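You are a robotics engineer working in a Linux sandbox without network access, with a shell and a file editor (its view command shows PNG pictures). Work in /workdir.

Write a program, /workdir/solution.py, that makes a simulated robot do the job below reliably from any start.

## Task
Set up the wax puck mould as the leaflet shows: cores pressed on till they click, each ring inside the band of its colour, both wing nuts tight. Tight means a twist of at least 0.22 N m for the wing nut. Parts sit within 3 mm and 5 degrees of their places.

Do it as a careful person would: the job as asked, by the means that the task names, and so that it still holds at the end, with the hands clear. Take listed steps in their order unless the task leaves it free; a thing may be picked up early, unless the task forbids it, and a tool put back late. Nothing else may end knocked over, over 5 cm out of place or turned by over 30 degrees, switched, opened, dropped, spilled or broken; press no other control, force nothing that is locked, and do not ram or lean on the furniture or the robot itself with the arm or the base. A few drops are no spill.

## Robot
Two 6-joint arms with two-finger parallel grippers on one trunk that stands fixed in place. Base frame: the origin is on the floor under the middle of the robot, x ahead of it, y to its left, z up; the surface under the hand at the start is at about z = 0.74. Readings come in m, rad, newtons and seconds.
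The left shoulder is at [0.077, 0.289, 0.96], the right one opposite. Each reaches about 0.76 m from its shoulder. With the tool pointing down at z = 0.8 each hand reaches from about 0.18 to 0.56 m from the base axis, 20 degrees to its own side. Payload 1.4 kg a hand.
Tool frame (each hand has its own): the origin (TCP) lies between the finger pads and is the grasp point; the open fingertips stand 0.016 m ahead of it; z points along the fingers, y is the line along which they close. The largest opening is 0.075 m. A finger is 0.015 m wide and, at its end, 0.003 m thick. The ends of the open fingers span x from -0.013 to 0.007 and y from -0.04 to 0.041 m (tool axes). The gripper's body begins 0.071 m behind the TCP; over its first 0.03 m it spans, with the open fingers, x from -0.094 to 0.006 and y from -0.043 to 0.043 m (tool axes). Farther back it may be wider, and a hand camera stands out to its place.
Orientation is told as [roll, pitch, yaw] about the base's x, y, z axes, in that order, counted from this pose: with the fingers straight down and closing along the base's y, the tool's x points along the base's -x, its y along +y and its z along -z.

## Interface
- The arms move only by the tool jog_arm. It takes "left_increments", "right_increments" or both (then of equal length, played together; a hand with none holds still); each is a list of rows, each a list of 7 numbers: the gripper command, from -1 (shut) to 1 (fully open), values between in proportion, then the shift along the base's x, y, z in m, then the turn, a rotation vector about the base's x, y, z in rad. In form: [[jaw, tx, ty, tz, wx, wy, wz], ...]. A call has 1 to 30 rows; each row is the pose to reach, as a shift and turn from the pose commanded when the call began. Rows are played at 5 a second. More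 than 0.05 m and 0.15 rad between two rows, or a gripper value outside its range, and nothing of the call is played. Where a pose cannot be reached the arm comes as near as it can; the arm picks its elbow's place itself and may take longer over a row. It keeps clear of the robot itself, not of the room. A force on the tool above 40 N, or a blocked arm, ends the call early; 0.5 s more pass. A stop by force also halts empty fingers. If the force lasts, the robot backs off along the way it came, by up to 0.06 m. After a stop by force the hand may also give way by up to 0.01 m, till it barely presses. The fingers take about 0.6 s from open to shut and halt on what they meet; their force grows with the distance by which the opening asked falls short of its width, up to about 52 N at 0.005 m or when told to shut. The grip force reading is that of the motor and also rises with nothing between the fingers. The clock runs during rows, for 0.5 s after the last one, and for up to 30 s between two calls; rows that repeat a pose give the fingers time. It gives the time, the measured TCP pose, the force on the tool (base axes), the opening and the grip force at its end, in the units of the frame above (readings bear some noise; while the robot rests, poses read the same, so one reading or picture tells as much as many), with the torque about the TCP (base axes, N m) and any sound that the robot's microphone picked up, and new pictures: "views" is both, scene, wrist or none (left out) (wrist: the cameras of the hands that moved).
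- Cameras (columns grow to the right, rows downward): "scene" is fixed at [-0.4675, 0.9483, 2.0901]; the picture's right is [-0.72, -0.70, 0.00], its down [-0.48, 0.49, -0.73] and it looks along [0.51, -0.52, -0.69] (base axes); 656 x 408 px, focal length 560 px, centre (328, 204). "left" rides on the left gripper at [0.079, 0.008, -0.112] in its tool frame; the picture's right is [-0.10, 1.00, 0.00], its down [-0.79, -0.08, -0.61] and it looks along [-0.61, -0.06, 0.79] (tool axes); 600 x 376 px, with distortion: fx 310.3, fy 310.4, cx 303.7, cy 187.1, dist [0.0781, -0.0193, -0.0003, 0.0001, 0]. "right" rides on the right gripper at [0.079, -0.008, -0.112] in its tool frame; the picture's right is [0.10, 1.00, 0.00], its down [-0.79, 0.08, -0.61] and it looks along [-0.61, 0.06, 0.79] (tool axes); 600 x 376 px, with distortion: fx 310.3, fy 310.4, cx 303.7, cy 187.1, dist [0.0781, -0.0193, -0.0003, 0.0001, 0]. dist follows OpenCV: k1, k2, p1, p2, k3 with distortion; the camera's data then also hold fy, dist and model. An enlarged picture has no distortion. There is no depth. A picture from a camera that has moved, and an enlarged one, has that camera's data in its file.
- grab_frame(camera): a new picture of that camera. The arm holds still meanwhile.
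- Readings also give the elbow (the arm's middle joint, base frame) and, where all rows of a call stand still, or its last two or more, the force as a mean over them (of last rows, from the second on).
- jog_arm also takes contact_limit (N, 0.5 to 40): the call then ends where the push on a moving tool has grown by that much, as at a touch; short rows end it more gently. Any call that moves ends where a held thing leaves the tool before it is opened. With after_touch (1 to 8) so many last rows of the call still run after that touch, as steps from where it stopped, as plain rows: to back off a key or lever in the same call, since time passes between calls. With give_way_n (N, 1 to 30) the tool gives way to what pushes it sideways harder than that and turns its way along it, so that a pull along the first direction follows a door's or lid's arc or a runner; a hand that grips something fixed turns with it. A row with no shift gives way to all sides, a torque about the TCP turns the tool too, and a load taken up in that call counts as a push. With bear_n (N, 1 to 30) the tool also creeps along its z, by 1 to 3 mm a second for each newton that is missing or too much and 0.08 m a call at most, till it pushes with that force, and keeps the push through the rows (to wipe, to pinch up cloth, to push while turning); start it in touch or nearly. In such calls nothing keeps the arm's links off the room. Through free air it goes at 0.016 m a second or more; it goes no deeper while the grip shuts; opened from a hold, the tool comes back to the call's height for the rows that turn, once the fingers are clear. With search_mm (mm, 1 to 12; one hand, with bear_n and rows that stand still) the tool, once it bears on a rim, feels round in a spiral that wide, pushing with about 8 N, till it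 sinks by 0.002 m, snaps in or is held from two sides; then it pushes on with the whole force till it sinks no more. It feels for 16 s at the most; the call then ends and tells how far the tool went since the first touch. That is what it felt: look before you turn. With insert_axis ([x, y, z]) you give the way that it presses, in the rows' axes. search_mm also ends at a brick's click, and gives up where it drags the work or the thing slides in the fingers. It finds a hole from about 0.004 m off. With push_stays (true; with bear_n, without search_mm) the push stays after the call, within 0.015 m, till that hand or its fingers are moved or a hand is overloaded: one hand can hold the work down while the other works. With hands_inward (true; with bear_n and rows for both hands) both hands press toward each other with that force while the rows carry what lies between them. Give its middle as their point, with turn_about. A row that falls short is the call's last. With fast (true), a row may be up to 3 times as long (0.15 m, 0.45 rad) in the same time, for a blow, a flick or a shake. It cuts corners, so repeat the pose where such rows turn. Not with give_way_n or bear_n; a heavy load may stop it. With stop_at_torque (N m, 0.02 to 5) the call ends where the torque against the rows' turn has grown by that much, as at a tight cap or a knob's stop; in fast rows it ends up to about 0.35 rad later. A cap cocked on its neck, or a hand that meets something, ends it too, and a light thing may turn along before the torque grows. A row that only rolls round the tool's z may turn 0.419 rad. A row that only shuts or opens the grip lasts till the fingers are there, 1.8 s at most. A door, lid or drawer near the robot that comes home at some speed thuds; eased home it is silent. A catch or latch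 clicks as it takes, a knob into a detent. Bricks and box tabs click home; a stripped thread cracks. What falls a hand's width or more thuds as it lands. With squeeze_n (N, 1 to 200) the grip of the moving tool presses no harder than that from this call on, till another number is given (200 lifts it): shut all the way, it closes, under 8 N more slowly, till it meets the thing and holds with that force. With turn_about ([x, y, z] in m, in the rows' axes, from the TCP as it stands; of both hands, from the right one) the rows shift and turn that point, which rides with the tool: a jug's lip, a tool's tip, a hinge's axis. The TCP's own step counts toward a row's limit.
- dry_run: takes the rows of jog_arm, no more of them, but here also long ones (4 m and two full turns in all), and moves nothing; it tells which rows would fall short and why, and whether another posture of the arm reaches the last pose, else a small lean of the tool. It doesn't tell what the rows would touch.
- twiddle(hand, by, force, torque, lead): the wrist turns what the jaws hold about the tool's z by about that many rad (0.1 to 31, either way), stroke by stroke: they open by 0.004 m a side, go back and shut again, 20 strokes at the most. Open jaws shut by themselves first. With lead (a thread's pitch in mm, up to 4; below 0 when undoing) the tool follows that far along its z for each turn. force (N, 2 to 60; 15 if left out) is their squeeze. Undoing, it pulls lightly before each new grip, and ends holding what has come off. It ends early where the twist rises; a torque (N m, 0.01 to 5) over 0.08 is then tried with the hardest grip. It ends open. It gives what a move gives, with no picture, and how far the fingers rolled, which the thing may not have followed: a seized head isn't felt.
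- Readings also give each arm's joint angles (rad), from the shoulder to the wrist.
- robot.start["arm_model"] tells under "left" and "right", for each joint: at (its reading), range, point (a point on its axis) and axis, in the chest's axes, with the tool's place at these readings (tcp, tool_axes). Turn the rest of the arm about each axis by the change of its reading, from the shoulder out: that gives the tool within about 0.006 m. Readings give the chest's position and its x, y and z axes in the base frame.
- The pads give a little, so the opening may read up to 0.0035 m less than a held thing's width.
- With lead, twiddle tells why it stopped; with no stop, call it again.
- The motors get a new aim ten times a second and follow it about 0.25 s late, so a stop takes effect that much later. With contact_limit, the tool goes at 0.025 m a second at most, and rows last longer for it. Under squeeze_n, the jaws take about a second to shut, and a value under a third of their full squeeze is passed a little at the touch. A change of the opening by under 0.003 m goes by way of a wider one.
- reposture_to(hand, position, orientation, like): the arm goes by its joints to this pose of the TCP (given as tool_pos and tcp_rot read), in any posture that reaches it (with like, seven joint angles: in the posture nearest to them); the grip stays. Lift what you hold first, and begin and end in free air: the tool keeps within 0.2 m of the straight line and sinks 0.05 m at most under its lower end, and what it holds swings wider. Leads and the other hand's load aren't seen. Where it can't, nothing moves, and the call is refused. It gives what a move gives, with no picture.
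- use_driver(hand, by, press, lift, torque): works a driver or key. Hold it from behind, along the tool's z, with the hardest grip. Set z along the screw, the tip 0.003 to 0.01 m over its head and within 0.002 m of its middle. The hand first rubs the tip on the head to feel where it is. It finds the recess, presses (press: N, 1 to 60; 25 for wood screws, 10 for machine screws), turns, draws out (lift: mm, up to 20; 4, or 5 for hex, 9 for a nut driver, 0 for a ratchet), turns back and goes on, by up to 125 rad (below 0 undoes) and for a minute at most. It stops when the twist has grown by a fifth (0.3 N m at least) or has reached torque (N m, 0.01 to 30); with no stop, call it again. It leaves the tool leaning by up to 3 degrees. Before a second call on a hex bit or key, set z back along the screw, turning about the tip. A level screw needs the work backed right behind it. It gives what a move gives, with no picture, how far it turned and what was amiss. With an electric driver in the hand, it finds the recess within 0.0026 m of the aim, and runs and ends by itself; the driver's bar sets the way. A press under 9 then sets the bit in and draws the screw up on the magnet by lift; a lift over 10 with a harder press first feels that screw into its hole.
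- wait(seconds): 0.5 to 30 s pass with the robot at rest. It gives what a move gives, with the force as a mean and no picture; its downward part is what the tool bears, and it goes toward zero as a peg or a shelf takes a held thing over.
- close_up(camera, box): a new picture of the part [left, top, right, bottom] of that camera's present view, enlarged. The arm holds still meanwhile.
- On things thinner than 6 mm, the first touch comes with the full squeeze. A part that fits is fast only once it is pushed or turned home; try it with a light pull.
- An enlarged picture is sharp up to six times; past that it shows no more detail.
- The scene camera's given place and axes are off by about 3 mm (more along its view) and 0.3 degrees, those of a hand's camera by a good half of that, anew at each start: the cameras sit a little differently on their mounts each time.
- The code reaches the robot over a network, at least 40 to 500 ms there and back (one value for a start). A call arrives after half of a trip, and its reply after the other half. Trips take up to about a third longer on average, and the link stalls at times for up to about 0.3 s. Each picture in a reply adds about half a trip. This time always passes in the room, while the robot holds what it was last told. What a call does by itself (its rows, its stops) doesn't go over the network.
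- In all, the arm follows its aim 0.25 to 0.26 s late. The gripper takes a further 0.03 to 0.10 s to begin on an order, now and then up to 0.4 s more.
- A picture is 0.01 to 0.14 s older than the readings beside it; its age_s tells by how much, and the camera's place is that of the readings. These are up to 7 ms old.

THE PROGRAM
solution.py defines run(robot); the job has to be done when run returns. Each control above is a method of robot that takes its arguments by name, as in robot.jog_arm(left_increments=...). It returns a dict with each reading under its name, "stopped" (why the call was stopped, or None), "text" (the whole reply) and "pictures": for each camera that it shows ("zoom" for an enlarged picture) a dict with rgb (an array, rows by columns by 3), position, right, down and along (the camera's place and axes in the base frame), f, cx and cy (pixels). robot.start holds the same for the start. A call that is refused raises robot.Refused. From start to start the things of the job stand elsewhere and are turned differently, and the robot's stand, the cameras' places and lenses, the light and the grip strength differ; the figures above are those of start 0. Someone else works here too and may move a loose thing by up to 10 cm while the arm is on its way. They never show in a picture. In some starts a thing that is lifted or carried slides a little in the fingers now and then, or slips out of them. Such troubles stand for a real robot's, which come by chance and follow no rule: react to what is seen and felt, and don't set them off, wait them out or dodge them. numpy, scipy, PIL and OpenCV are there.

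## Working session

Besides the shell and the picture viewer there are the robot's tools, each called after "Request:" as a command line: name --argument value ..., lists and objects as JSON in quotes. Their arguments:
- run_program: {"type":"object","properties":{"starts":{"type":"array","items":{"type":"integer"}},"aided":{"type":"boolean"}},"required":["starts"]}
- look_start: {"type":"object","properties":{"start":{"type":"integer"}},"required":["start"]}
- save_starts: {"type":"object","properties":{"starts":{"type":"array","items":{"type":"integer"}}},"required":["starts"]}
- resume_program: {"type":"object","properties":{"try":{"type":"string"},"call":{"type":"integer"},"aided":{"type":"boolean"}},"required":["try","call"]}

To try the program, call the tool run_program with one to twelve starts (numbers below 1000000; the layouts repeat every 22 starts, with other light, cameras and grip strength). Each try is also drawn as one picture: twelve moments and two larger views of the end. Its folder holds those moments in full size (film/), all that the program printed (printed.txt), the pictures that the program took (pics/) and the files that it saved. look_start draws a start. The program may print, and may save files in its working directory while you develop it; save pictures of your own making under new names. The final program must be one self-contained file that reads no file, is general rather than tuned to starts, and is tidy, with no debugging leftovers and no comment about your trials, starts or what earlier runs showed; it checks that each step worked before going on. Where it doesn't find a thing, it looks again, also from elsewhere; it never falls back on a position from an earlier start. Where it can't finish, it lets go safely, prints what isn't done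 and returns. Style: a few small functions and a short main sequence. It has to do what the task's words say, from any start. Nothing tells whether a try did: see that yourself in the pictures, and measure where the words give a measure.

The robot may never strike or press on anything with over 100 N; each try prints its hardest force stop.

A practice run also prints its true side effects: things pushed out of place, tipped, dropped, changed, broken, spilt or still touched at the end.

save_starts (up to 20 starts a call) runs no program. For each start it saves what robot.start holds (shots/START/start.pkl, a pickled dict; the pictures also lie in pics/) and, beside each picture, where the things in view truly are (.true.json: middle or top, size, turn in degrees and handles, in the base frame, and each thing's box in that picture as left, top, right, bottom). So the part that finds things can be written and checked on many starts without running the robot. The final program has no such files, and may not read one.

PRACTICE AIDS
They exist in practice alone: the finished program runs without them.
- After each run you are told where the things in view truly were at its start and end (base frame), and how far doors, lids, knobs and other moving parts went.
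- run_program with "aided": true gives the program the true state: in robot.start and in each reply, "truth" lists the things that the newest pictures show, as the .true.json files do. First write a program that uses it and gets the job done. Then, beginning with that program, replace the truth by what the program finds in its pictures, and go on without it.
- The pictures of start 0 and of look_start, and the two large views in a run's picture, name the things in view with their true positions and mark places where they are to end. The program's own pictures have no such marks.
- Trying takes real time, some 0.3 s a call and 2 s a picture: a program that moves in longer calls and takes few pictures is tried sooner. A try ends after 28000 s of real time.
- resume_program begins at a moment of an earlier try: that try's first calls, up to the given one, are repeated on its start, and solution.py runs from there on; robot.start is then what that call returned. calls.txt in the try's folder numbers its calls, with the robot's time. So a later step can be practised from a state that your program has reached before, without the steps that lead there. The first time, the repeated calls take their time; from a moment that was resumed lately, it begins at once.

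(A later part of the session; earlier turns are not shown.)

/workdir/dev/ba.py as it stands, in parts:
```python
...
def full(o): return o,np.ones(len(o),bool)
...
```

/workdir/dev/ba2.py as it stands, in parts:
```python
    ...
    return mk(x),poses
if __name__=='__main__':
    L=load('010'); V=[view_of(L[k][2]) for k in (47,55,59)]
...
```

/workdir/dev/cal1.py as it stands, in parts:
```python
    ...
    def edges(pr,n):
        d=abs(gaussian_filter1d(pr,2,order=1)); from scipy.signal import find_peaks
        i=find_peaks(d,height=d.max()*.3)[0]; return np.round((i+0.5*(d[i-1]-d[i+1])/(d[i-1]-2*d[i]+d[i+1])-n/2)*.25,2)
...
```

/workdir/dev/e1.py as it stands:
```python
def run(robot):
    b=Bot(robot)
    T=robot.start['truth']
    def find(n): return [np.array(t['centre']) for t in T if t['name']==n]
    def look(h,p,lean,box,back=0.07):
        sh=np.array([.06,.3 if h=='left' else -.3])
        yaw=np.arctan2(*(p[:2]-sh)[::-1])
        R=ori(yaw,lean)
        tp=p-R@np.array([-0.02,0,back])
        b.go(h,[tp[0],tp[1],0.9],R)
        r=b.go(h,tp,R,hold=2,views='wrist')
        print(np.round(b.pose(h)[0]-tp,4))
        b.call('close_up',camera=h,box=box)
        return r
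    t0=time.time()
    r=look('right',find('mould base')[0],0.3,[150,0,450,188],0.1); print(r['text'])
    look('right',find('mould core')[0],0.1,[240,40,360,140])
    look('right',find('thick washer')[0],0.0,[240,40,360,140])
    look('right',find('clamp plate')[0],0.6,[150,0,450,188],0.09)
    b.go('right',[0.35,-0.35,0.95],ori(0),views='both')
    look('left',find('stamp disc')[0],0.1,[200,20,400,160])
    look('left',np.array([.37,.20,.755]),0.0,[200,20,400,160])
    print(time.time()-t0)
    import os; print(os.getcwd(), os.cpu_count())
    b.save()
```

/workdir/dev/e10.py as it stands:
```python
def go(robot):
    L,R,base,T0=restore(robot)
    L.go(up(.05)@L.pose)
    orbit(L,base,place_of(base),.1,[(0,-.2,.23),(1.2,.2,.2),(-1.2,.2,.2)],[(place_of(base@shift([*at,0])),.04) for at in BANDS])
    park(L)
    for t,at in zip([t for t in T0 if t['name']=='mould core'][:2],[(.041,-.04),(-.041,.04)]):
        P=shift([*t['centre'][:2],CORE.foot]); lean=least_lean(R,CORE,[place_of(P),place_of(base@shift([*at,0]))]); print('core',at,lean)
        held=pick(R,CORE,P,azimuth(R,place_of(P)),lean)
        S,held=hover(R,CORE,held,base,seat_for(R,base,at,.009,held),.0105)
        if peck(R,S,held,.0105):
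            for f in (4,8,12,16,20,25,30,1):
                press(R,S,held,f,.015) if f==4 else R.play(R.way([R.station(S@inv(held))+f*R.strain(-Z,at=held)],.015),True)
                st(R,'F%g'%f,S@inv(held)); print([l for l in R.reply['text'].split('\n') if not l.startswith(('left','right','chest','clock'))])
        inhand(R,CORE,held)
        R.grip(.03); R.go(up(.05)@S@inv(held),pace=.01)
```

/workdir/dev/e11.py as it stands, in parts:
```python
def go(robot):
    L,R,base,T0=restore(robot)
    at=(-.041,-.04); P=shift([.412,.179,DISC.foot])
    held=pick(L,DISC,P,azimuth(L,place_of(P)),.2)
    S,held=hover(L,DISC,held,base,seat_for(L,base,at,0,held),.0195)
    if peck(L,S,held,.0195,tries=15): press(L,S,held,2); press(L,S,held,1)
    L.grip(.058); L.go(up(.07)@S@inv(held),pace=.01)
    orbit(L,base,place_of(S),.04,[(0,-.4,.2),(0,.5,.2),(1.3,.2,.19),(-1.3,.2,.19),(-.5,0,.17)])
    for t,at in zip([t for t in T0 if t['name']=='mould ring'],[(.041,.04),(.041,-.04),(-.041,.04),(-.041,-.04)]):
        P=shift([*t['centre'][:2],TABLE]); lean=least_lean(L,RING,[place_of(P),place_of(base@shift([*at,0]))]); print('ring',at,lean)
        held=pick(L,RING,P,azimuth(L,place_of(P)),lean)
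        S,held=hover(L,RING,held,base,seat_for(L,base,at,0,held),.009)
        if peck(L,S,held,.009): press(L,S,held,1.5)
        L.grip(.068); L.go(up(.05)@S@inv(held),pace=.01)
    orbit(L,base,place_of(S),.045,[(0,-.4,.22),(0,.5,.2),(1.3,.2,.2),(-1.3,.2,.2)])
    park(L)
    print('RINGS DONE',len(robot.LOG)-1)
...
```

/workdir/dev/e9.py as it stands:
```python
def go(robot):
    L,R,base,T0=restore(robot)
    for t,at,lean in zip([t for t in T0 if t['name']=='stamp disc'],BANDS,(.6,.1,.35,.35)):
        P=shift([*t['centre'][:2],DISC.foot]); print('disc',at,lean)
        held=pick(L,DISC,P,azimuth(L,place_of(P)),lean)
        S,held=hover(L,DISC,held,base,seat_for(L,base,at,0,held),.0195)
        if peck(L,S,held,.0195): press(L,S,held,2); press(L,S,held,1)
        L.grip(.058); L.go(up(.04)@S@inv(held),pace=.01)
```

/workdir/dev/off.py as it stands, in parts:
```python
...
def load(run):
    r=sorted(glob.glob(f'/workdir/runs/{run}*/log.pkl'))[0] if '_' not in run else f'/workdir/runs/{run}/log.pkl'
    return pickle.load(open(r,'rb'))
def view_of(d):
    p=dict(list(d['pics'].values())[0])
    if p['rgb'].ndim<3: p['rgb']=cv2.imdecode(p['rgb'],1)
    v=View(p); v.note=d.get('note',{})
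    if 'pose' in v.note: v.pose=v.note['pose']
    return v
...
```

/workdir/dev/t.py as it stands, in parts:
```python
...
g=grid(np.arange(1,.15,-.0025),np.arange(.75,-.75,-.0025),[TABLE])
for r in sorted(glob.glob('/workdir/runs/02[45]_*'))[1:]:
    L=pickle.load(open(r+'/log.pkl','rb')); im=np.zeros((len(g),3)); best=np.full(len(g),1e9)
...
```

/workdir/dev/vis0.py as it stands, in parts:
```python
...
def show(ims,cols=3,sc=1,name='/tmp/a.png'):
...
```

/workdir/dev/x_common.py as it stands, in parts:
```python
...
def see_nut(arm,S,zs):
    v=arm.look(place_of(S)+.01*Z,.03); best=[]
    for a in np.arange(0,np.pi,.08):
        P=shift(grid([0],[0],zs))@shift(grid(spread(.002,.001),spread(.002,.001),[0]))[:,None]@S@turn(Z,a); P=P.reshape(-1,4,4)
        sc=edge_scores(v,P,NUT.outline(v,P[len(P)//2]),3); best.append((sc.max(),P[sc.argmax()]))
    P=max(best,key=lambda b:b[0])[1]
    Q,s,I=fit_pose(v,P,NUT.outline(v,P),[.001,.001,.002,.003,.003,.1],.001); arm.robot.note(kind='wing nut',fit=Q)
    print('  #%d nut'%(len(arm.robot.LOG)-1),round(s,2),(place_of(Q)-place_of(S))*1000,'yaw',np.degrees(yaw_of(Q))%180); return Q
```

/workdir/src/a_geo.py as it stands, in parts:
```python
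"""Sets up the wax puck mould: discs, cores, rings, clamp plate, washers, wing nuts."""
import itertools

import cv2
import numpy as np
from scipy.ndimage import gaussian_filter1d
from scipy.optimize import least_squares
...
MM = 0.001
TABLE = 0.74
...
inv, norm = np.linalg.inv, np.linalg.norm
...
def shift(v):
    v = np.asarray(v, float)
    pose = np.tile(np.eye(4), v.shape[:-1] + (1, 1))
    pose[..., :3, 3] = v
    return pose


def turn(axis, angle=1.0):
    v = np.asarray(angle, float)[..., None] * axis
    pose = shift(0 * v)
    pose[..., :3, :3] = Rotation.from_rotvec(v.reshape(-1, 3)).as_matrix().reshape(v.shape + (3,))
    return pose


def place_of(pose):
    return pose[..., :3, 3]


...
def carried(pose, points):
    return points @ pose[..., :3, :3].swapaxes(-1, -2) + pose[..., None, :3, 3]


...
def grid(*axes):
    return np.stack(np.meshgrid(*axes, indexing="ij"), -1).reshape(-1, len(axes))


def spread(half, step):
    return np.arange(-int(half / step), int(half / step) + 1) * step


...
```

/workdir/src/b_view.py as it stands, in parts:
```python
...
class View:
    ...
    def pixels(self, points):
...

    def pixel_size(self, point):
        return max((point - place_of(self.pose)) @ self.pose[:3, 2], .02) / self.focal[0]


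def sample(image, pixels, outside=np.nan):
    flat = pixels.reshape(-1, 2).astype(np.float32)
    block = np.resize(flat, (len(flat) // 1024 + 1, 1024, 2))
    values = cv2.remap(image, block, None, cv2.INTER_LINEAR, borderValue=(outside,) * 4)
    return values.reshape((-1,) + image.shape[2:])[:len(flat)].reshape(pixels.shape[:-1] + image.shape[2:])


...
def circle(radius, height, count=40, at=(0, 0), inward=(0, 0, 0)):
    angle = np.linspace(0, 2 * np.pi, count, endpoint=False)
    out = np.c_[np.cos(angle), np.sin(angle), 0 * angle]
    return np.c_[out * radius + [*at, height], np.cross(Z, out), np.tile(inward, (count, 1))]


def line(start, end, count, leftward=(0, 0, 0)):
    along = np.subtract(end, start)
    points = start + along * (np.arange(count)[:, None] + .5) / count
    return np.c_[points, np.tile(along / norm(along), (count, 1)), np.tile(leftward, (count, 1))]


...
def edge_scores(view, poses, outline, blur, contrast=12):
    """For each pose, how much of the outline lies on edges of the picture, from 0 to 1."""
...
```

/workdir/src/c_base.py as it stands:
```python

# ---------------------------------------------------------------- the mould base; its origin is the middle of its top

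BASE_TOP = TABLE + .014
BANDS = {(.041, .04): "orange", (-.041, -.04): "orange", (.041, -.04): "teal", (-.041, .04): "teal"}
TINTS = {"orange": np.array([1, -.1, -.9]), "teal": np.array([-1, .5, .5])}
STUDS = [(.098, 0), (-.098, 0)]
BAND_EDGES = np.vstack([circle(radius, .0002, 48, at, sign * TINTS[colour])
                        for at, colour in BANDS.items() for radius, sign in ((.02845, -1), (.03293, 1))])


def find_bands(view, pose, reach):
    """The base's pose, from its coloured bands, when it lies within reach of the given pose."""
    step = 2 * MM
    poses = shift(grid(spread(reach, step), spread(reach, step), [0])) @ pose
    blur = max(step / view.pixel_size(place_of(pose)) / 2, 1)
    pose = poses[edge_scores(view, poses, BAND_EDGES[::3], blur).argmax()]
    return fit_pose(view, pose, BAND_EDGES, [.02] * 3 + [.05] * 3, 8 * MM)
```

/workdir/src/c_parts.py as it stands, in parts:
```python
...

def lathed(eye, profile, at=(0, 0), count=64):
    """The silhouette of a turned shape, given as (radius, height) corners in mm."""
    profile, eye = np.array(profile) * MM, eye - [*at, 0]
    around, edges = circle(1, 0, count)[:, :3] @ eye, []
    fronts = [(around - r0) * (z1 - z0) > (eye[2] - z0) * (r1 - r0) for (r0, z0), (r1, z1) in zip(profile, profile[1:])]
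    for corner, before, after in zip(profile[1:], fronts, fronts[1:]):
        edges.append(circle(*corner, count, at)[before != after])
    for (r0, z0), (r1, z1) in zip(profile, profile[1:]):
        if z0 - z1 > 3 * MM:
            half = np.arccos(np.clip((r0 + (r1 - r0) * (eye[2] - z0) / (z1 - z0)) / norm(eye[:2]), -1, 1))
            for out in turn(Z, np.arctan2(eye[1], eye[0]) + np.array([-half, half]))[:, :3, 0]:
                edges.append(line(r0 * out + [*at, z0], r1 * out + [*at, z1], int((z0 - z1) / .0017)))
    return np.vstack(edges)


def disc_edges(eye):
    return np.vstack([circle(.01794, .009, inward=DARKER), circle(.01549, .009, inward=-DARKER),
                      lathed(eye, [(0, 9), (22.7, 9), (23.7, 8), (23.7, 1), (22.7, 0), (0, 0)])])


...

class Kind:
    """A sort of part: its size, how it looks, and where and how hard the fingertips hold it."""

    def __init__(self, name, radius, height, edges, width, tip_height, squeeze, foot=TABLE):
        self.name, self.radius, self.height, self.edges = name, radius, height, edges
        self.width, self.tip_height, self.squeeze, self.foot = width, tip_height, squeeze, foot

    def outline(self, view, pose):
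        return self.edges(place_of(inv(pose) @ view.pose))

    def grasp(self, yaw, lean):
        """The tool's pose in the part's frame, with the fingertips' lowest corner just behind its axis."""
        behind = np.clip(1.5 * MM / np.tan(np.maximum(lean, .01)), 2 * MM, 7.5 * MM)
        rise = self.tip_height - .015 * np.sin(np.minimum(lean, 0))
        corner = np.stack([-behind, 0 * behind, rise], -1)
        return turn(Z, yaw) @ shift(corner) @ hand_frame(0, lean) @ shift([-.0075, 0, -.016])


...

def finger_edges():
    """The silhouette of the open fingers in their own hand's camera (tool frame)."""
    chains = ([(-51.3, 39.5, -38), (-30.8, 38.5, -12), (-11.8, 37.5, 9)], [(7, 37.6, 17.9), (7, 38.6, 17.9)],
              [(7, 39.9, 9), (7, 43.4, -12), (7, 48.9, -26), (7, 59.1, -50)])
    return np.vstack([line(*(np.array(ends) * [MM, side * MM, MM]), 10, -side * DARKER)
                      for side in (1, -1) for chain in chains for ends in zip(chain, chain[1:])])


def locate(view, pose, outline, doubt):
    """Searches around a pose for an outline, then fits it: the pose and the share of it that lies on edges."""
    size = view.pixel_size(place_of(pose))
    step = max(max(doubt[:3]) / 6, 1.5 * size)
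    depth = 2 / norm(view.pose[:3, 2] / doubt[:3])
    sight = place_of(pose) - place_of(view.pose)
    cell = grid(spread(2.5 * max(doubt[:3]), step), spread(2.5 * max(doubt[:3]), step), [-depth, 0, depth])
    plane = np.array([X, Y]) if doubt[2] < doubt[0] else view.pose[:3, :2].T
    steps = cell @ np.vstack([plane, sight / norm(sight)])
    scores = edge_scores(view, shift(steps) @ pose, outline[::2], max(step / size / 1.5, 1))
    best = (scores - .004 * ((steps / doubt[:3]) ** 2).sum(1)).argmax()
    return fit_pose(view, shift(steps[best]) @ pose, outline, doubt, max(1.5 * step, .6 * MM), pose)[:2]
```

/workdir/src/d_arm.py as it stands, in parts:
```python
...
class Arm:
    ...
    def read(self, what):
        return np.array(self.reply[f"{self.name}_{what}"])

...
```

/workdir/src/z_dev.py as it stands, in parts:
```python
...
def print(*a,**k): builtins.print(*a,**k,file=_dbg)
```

View /tmp/a.png

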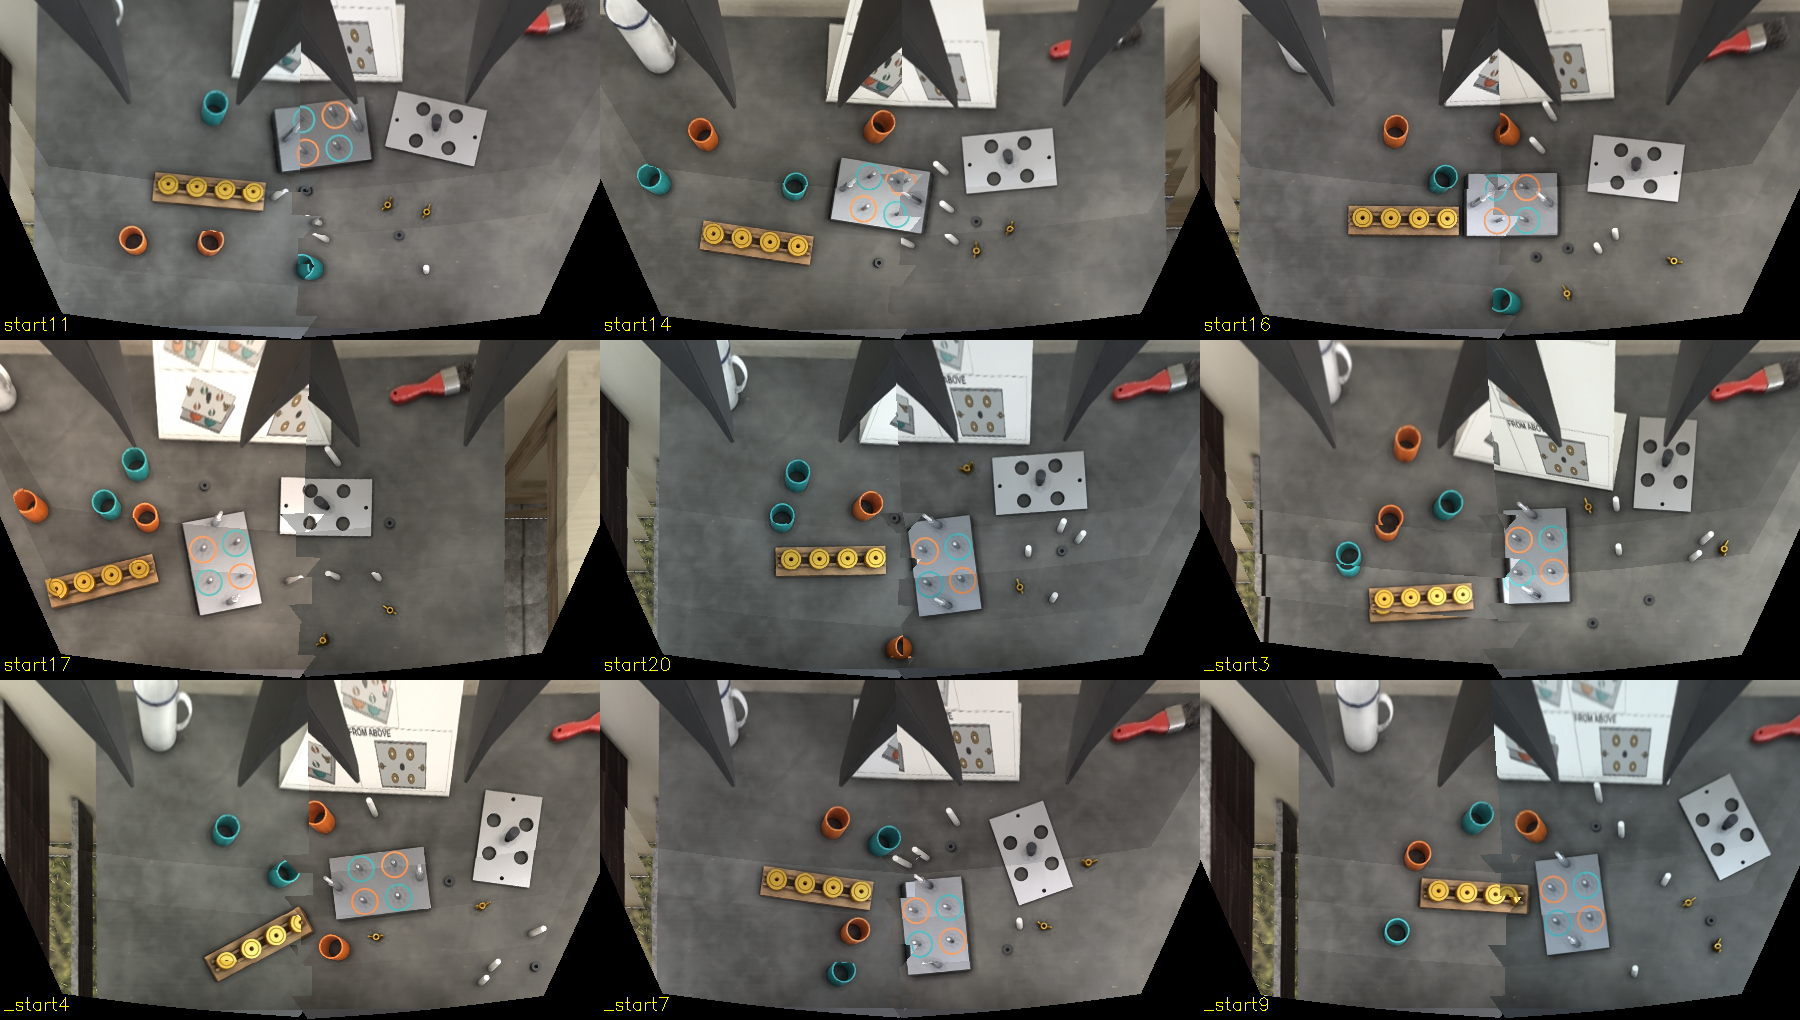

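```bash
cd /workdir && mkdir -p old && cp -r src old/src_proto && cp dev/x_common.py old/ && rm src/c_base.py && python3 - <<'E'
s=open('src/c_parts.py').read()
a=s.index('def lathed'); b=s.index('class Kind'); c=s.index('def finger_edges'); d=s.index('def locate')
head='''

# ---------------------------------------------------------------- the things
# A part's origin is the middle of its foot, the base's is the middle of its top.

BASE_TOP = TABLE + .014
PINS = {(.041, .04): "orange", (-.041, -.04): "orange", (.041, -.04): "teal", (-.041, .04): "teal"}
STUDS = [(.098, 0), (-.098, 0)]
DYES = {"orange": np.array([1, -.1, -.9]), "teal": np.array([-1, .5, .5])}
DARKER = -np.ones(3)


'''
base='''def band_edges(eye):
    return np.vstack([circle(radius, .0002, 48, at, sign * DYES[colour])
                      for at, colour in PINS.items() for radius, sign in ((.02845, -1), (.03293, 1))])


'''
kinds='''@dataclass(eq=False)
class Kind:
    """A sort of thing."""
    name: str
    edges: Callable                # its outline as seen from a given point
    marks: list                    # circles (tint, radius, height, weight, middle) on which it shows or lacks a tint
    radius: float
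    height: float
    width: float = 0               # between the pads
    tips: float = 0                # height of the fingertips over its foot
    seat: float = 0                # height of its place over the base
    entry: float = 0               # height over that place at which it meets what guides it
    weight: float = 0
    foot: float = TABLE
    oblong: bool = False
    bulk: list = None              # upright cylinders (x, y, radius, top) that enclose it

    def outline(self, view, pose):
        return self.edges(place_of(inv(pose) @ view.pose))


def marks(tint, *circles, at=((0, 0),)):
    return [(tint, radius * MM, height * MM, weight, middle) for radius, height, weight in circles for middle in at]


def slab(top):
    return [(x, y, .05, top) for x in (-.077, 0, .077) for y in (-.037, .037)]


BASE = Kind("base", band_edges,
            [m for at, tint in PINS.items() for m in marks(tint, (30.7, 0, .4), (20, 0, -.2), (39, 0, -.2), at=[at])],
            .13, 0, foot=BASE_TOP, oblong=True,
            bulk=slab(0) + [(*at, .004, .019) for at in PINS] + [(*at, .008, .053) for at in STUDS])
DISC = Kind("disc", disc_edges, marks("brass", (21, 9, .5), (11, 9, .5), (33, 7, -.7)),
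            .024, .009, width=.047, tips=.0015, entry=.019, weight=1.3, foot=TABLE + .018)
CORE = Kind("core", core_edges, marks("light", (3, 40, .4), (3, 23, .4), (3, 8, .4), (30, 20, -1.2)),
            .0075, .04, width=.0145, tips=.014, seat=.009, entry=.01)
RINGS = {tint: Kind(f"{tint} ring", ring_edges, marks(tint, (26, 30, .5), (26, 8, .5), (48, 15, -1)),
                    .028, .031, width=.056, tips=.011, entry=.009) for tint in DYES}
PLATE = Kind("clamp plate", plate_edges,
             marks("light", (25, 5, .2), (11, 5, -.4), at=PINS) + marks("light", (10, 5, .2), at=grid([-.098, .098], [-.055, .055])),
             .13, .033, width=.024, tips=.011, seat=.031, entry=.022, weight=4, oblong=True,
             bulk=slab(.005) + [(0, 0, .012, .033)])
WASHER = Kind("washer", washer_edges, marks("light", (2.5, 4, -1), (11, 2, -1), (21, 2, 2)),
              .011, .005, width=.022, tips=.0005, seat=.036, entry=.017)
NUT = Kind("wing nut", nut_edges,
           marks("brass", (6, 10, .6), (27, 10, -1)) + marks("brass", (1, 14, .3), at=[(-.014, 0), (.014, 0)]),
           .019, .02, width=.016, tips=.003, seat=.0485, entry=.0045, oblong=True)
PARTS = {DISC: 4, CORE: 4, RINGS["orange"]: 2, RINGS["teal"]: 2, PLATE: 1, WASHER: 2, NUT: 2}


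'''
body=s[a:b].replace('def disc_edges',base+'def disc_edges')
open('src/c_parts.py','w').write(head+body+s[c:d]+kinds.rstrip()+'\n')
v=open('src/b_view.py').read()
open('src/b_view.py','w').write(v.rstrip()+'\n\n\n'+s[d:].rstrip()+'\n')
g=open('src/a_geo.py').read().replace('import itertools\n','from dataclasses import dataclass\nfrom functools import cached_property\nfrom typing import Callable\n')
open('src/a_geo.py','w').write(g)
E
cat > src/c_sight.py <<'E'


def tints(view):
    """Maps of how brassy, orange, teal and light the picture is, with its colour cast taken out."""
    soft = cv2.GaussianBlur(view.rgb, (0, 0), 1) + 5
    hue, saturation, value = cv2.split(cv2.cvtColor(soft / np.median(soft[::4, ::4], (0, 1)), cv2.COLOR_RGB2HSV))

    def near(middle, width, least):
        return np.exp(-((hue - middle) / width) ** 4) * np.clip((saturation - least) / .15, 0, 1)
    return {"brass": near(45, 11, .35), "orange": near(19, 13, .2), "teal": near(180, 25, .15), "light": np.log(value)}


def likely_places(view, kind, count):
    """The poses on the table at which the picture's colours best suit a kind of thing, with their scores."""
    cell = 2 * MM if kind.radius < .1 else 4 * MM
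    table = grid(np.arange(.16, .84, .02), spread(.76, .02), [kind.foot])
    table = table[view.shows(table)]
    if not len(table):
        return []
    xs, ys = (np.arange(low - .02, high + .02, cell) for low, high in zip(table.min(0)[:2], table.max(0)))
    cells = grid(xs, ys, [kind.foot]).reshape(len(xs), len(ys), 3)
    maps = tints(view)
    layers = {(tint, height): sample(maps[tint], view.pixels(cells + height * Z), 0)
              for tint, _, height, _, _ in kind.marks}
    yaws = np.arange(0, np.pi, 2 * cell / kind.radius) if kind.oblong else [0]
    scores = np.zeros((len(yaws), len(xs), len(ys)), np.float32)
    for score, yaw in zip(scores, yaws):
        for tint, radius, height, weight, at in kind.marks:
            for step in np.rint(carried(turn(Z, yaw), circle(radius, 0, 12, at)[:, :3]) / cell).astype(int):
                score += weight / 12 * np.roll(layers[tint, height], -step[:2], (0, 1))
    best = scores.max(0) * view.shows(cells + kind.height / 2 * Z)
    peaks = np.argwhere((best > .25) & (best == maximum_filter(best, int(.03 / cell))))
    peaks = sorted(map(tuple, peaks), key=lambda peak: -best[peak])[:count]
    return [(best[peak], shift(cells[peak]) @ turn(Z, yaws[scores[(...,) + peak].argmax()])) for peak in peaks]
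E
sed -i 's/from scipy.ndimage import gaussian_filter1d/from scipy.ndimage import gaussian_filter1d, maximum_filter/' src/a_geo.py
python3 - <<'E'
v=open('/workdir/src/b_view.py').read()
v=v.replace('''    def pixel_size(self''','''    def shows(self, points):
        return (abs(self.pixels(points) / self.size - .5) < .5).all(-1)

    def pixel_size(self''')
open('/workdir/src/b_view.py','w').write(v)
E
cd dev; sed -i 's/^KINDS_=.*/KINDS_={k.name:k for k in [*PARTS,BASE]}/' off.py
cat > det.py <<'E'
from off import *
NAMES={'disc':'stamp disc','core':'mould core','orange ring':'mould ring','teal ring':'mould ring','clamp plate':'clamp plate','washer':'thick washer','wing nut':'wing nut','base':'mould base'}
def one(r):
    L=pickle.load(open(r+'/log.pkl','rb')); T=[t for _,_,d in L for t in d.get('truth') or []]; out=[]
    for k,(_,kw,d) in enumerate(L):
        if d.get('note',{}).get('survey')=='part':
            if r.endswith('start3') and d['note']['arm']=='left': continue
            v=view_of(d)
            for kind in PARTS:
                for sc,P in likely_places(v,kind,8):
                    Q,s=locate(v,P,kind.outline(v,P),np.array([.002,.002,.005,.01,.01,.1]))
                    e=edge_scores(v,Q,kind.outline(v,Q),1)
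                    dd=min([norm(np.array(t['centre'][:2])-Q[:2,3]) for t in T if t['name']==NAMES[kind.name]]+[9])
                    out.append((r,k,kind.name,sc,s,e,dd,P,Q))
    return out
if __name__=='__main__':
    from multiprocessing import Pool
    t=time.time(); R=sum(Pool(2).map(one,sorted(glob.glob('/workdir/runs/02[45]_*'))),[]); print(time.time()-t,len(R))
    pickle.dump(R,open('/tmp/det.pkl','wb'))
    ims=[]
    for kind in PARTS:
        im=np.full((300,400,3),255,np.uint8); cv2.putText(im,kind.name,(3,14),0,.5,(0,0,0))
        for g in range(1,6): cv2.line(im,(g*70,0),(g*70,300),(220,220,220)); cv2.line(im,(0,300-g*60),(400,300-g*60),(220,220,220))
        for r in sorted(R,key=lambda r:-r[6]):
            if r[2]==kind.name: cv2.circle(im,(int(r[3]*280),int(300-r[5]*300)),2,(0,160,0) if r[6]<.012 else (255,0,0),-1)
        ims.append(im)
    show(ims,4)
E
OMP_NUM_THREADS=1 python3 det.py
```

```text
multiprocessing.pool.RemoteTraceback: 
"""
Traceback (most recent call last):
  File "/workdir/dev/det.py", line 11, in one
    Q,s=locate(v,P,kind.outline(v,P),np.array([.002,.002,.005,.01,.01,.1]))
                   ~~~~~~~~~~~~^^^^^
  File "/workdir/src/c_parts.py", line 102, in outline
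    return self.edges(place_of(inv(pose) @ view.pose))
           ~~~~~~~~~~^^^^^^^^^^^^^^^^^^^^^^^^^^^^^^^^^
  File "/workdir/src/c_parts.py", line 49, in plate_edges
    + [lathed(eye, [(30, .3), (17.37, .3), (17.37, 5), (30, 5)], at, 40) for at in BANDS])
                                                                                   ^^^^^
NameError: name 'BANDS' is not defined
"""

The above exception was the direct cause of the following exception:

Traceback (most recent call last):
  File "/workdir/dev/det.py", line 18, in <module>
    t=time.time(); R=sum(Pool(2).map(one,sorted(glob.glob('/workdir/runs/02[45]_*'))),[]); print(time.time()-t,len(R))
                         ~~~~~~~~~~~^^^^^^^^^^^^^^^^^^^^^^^^^^^^^^^^^^^^^^^^^^^^^^^^^
NameError: name 'BANDS' is not defined
```

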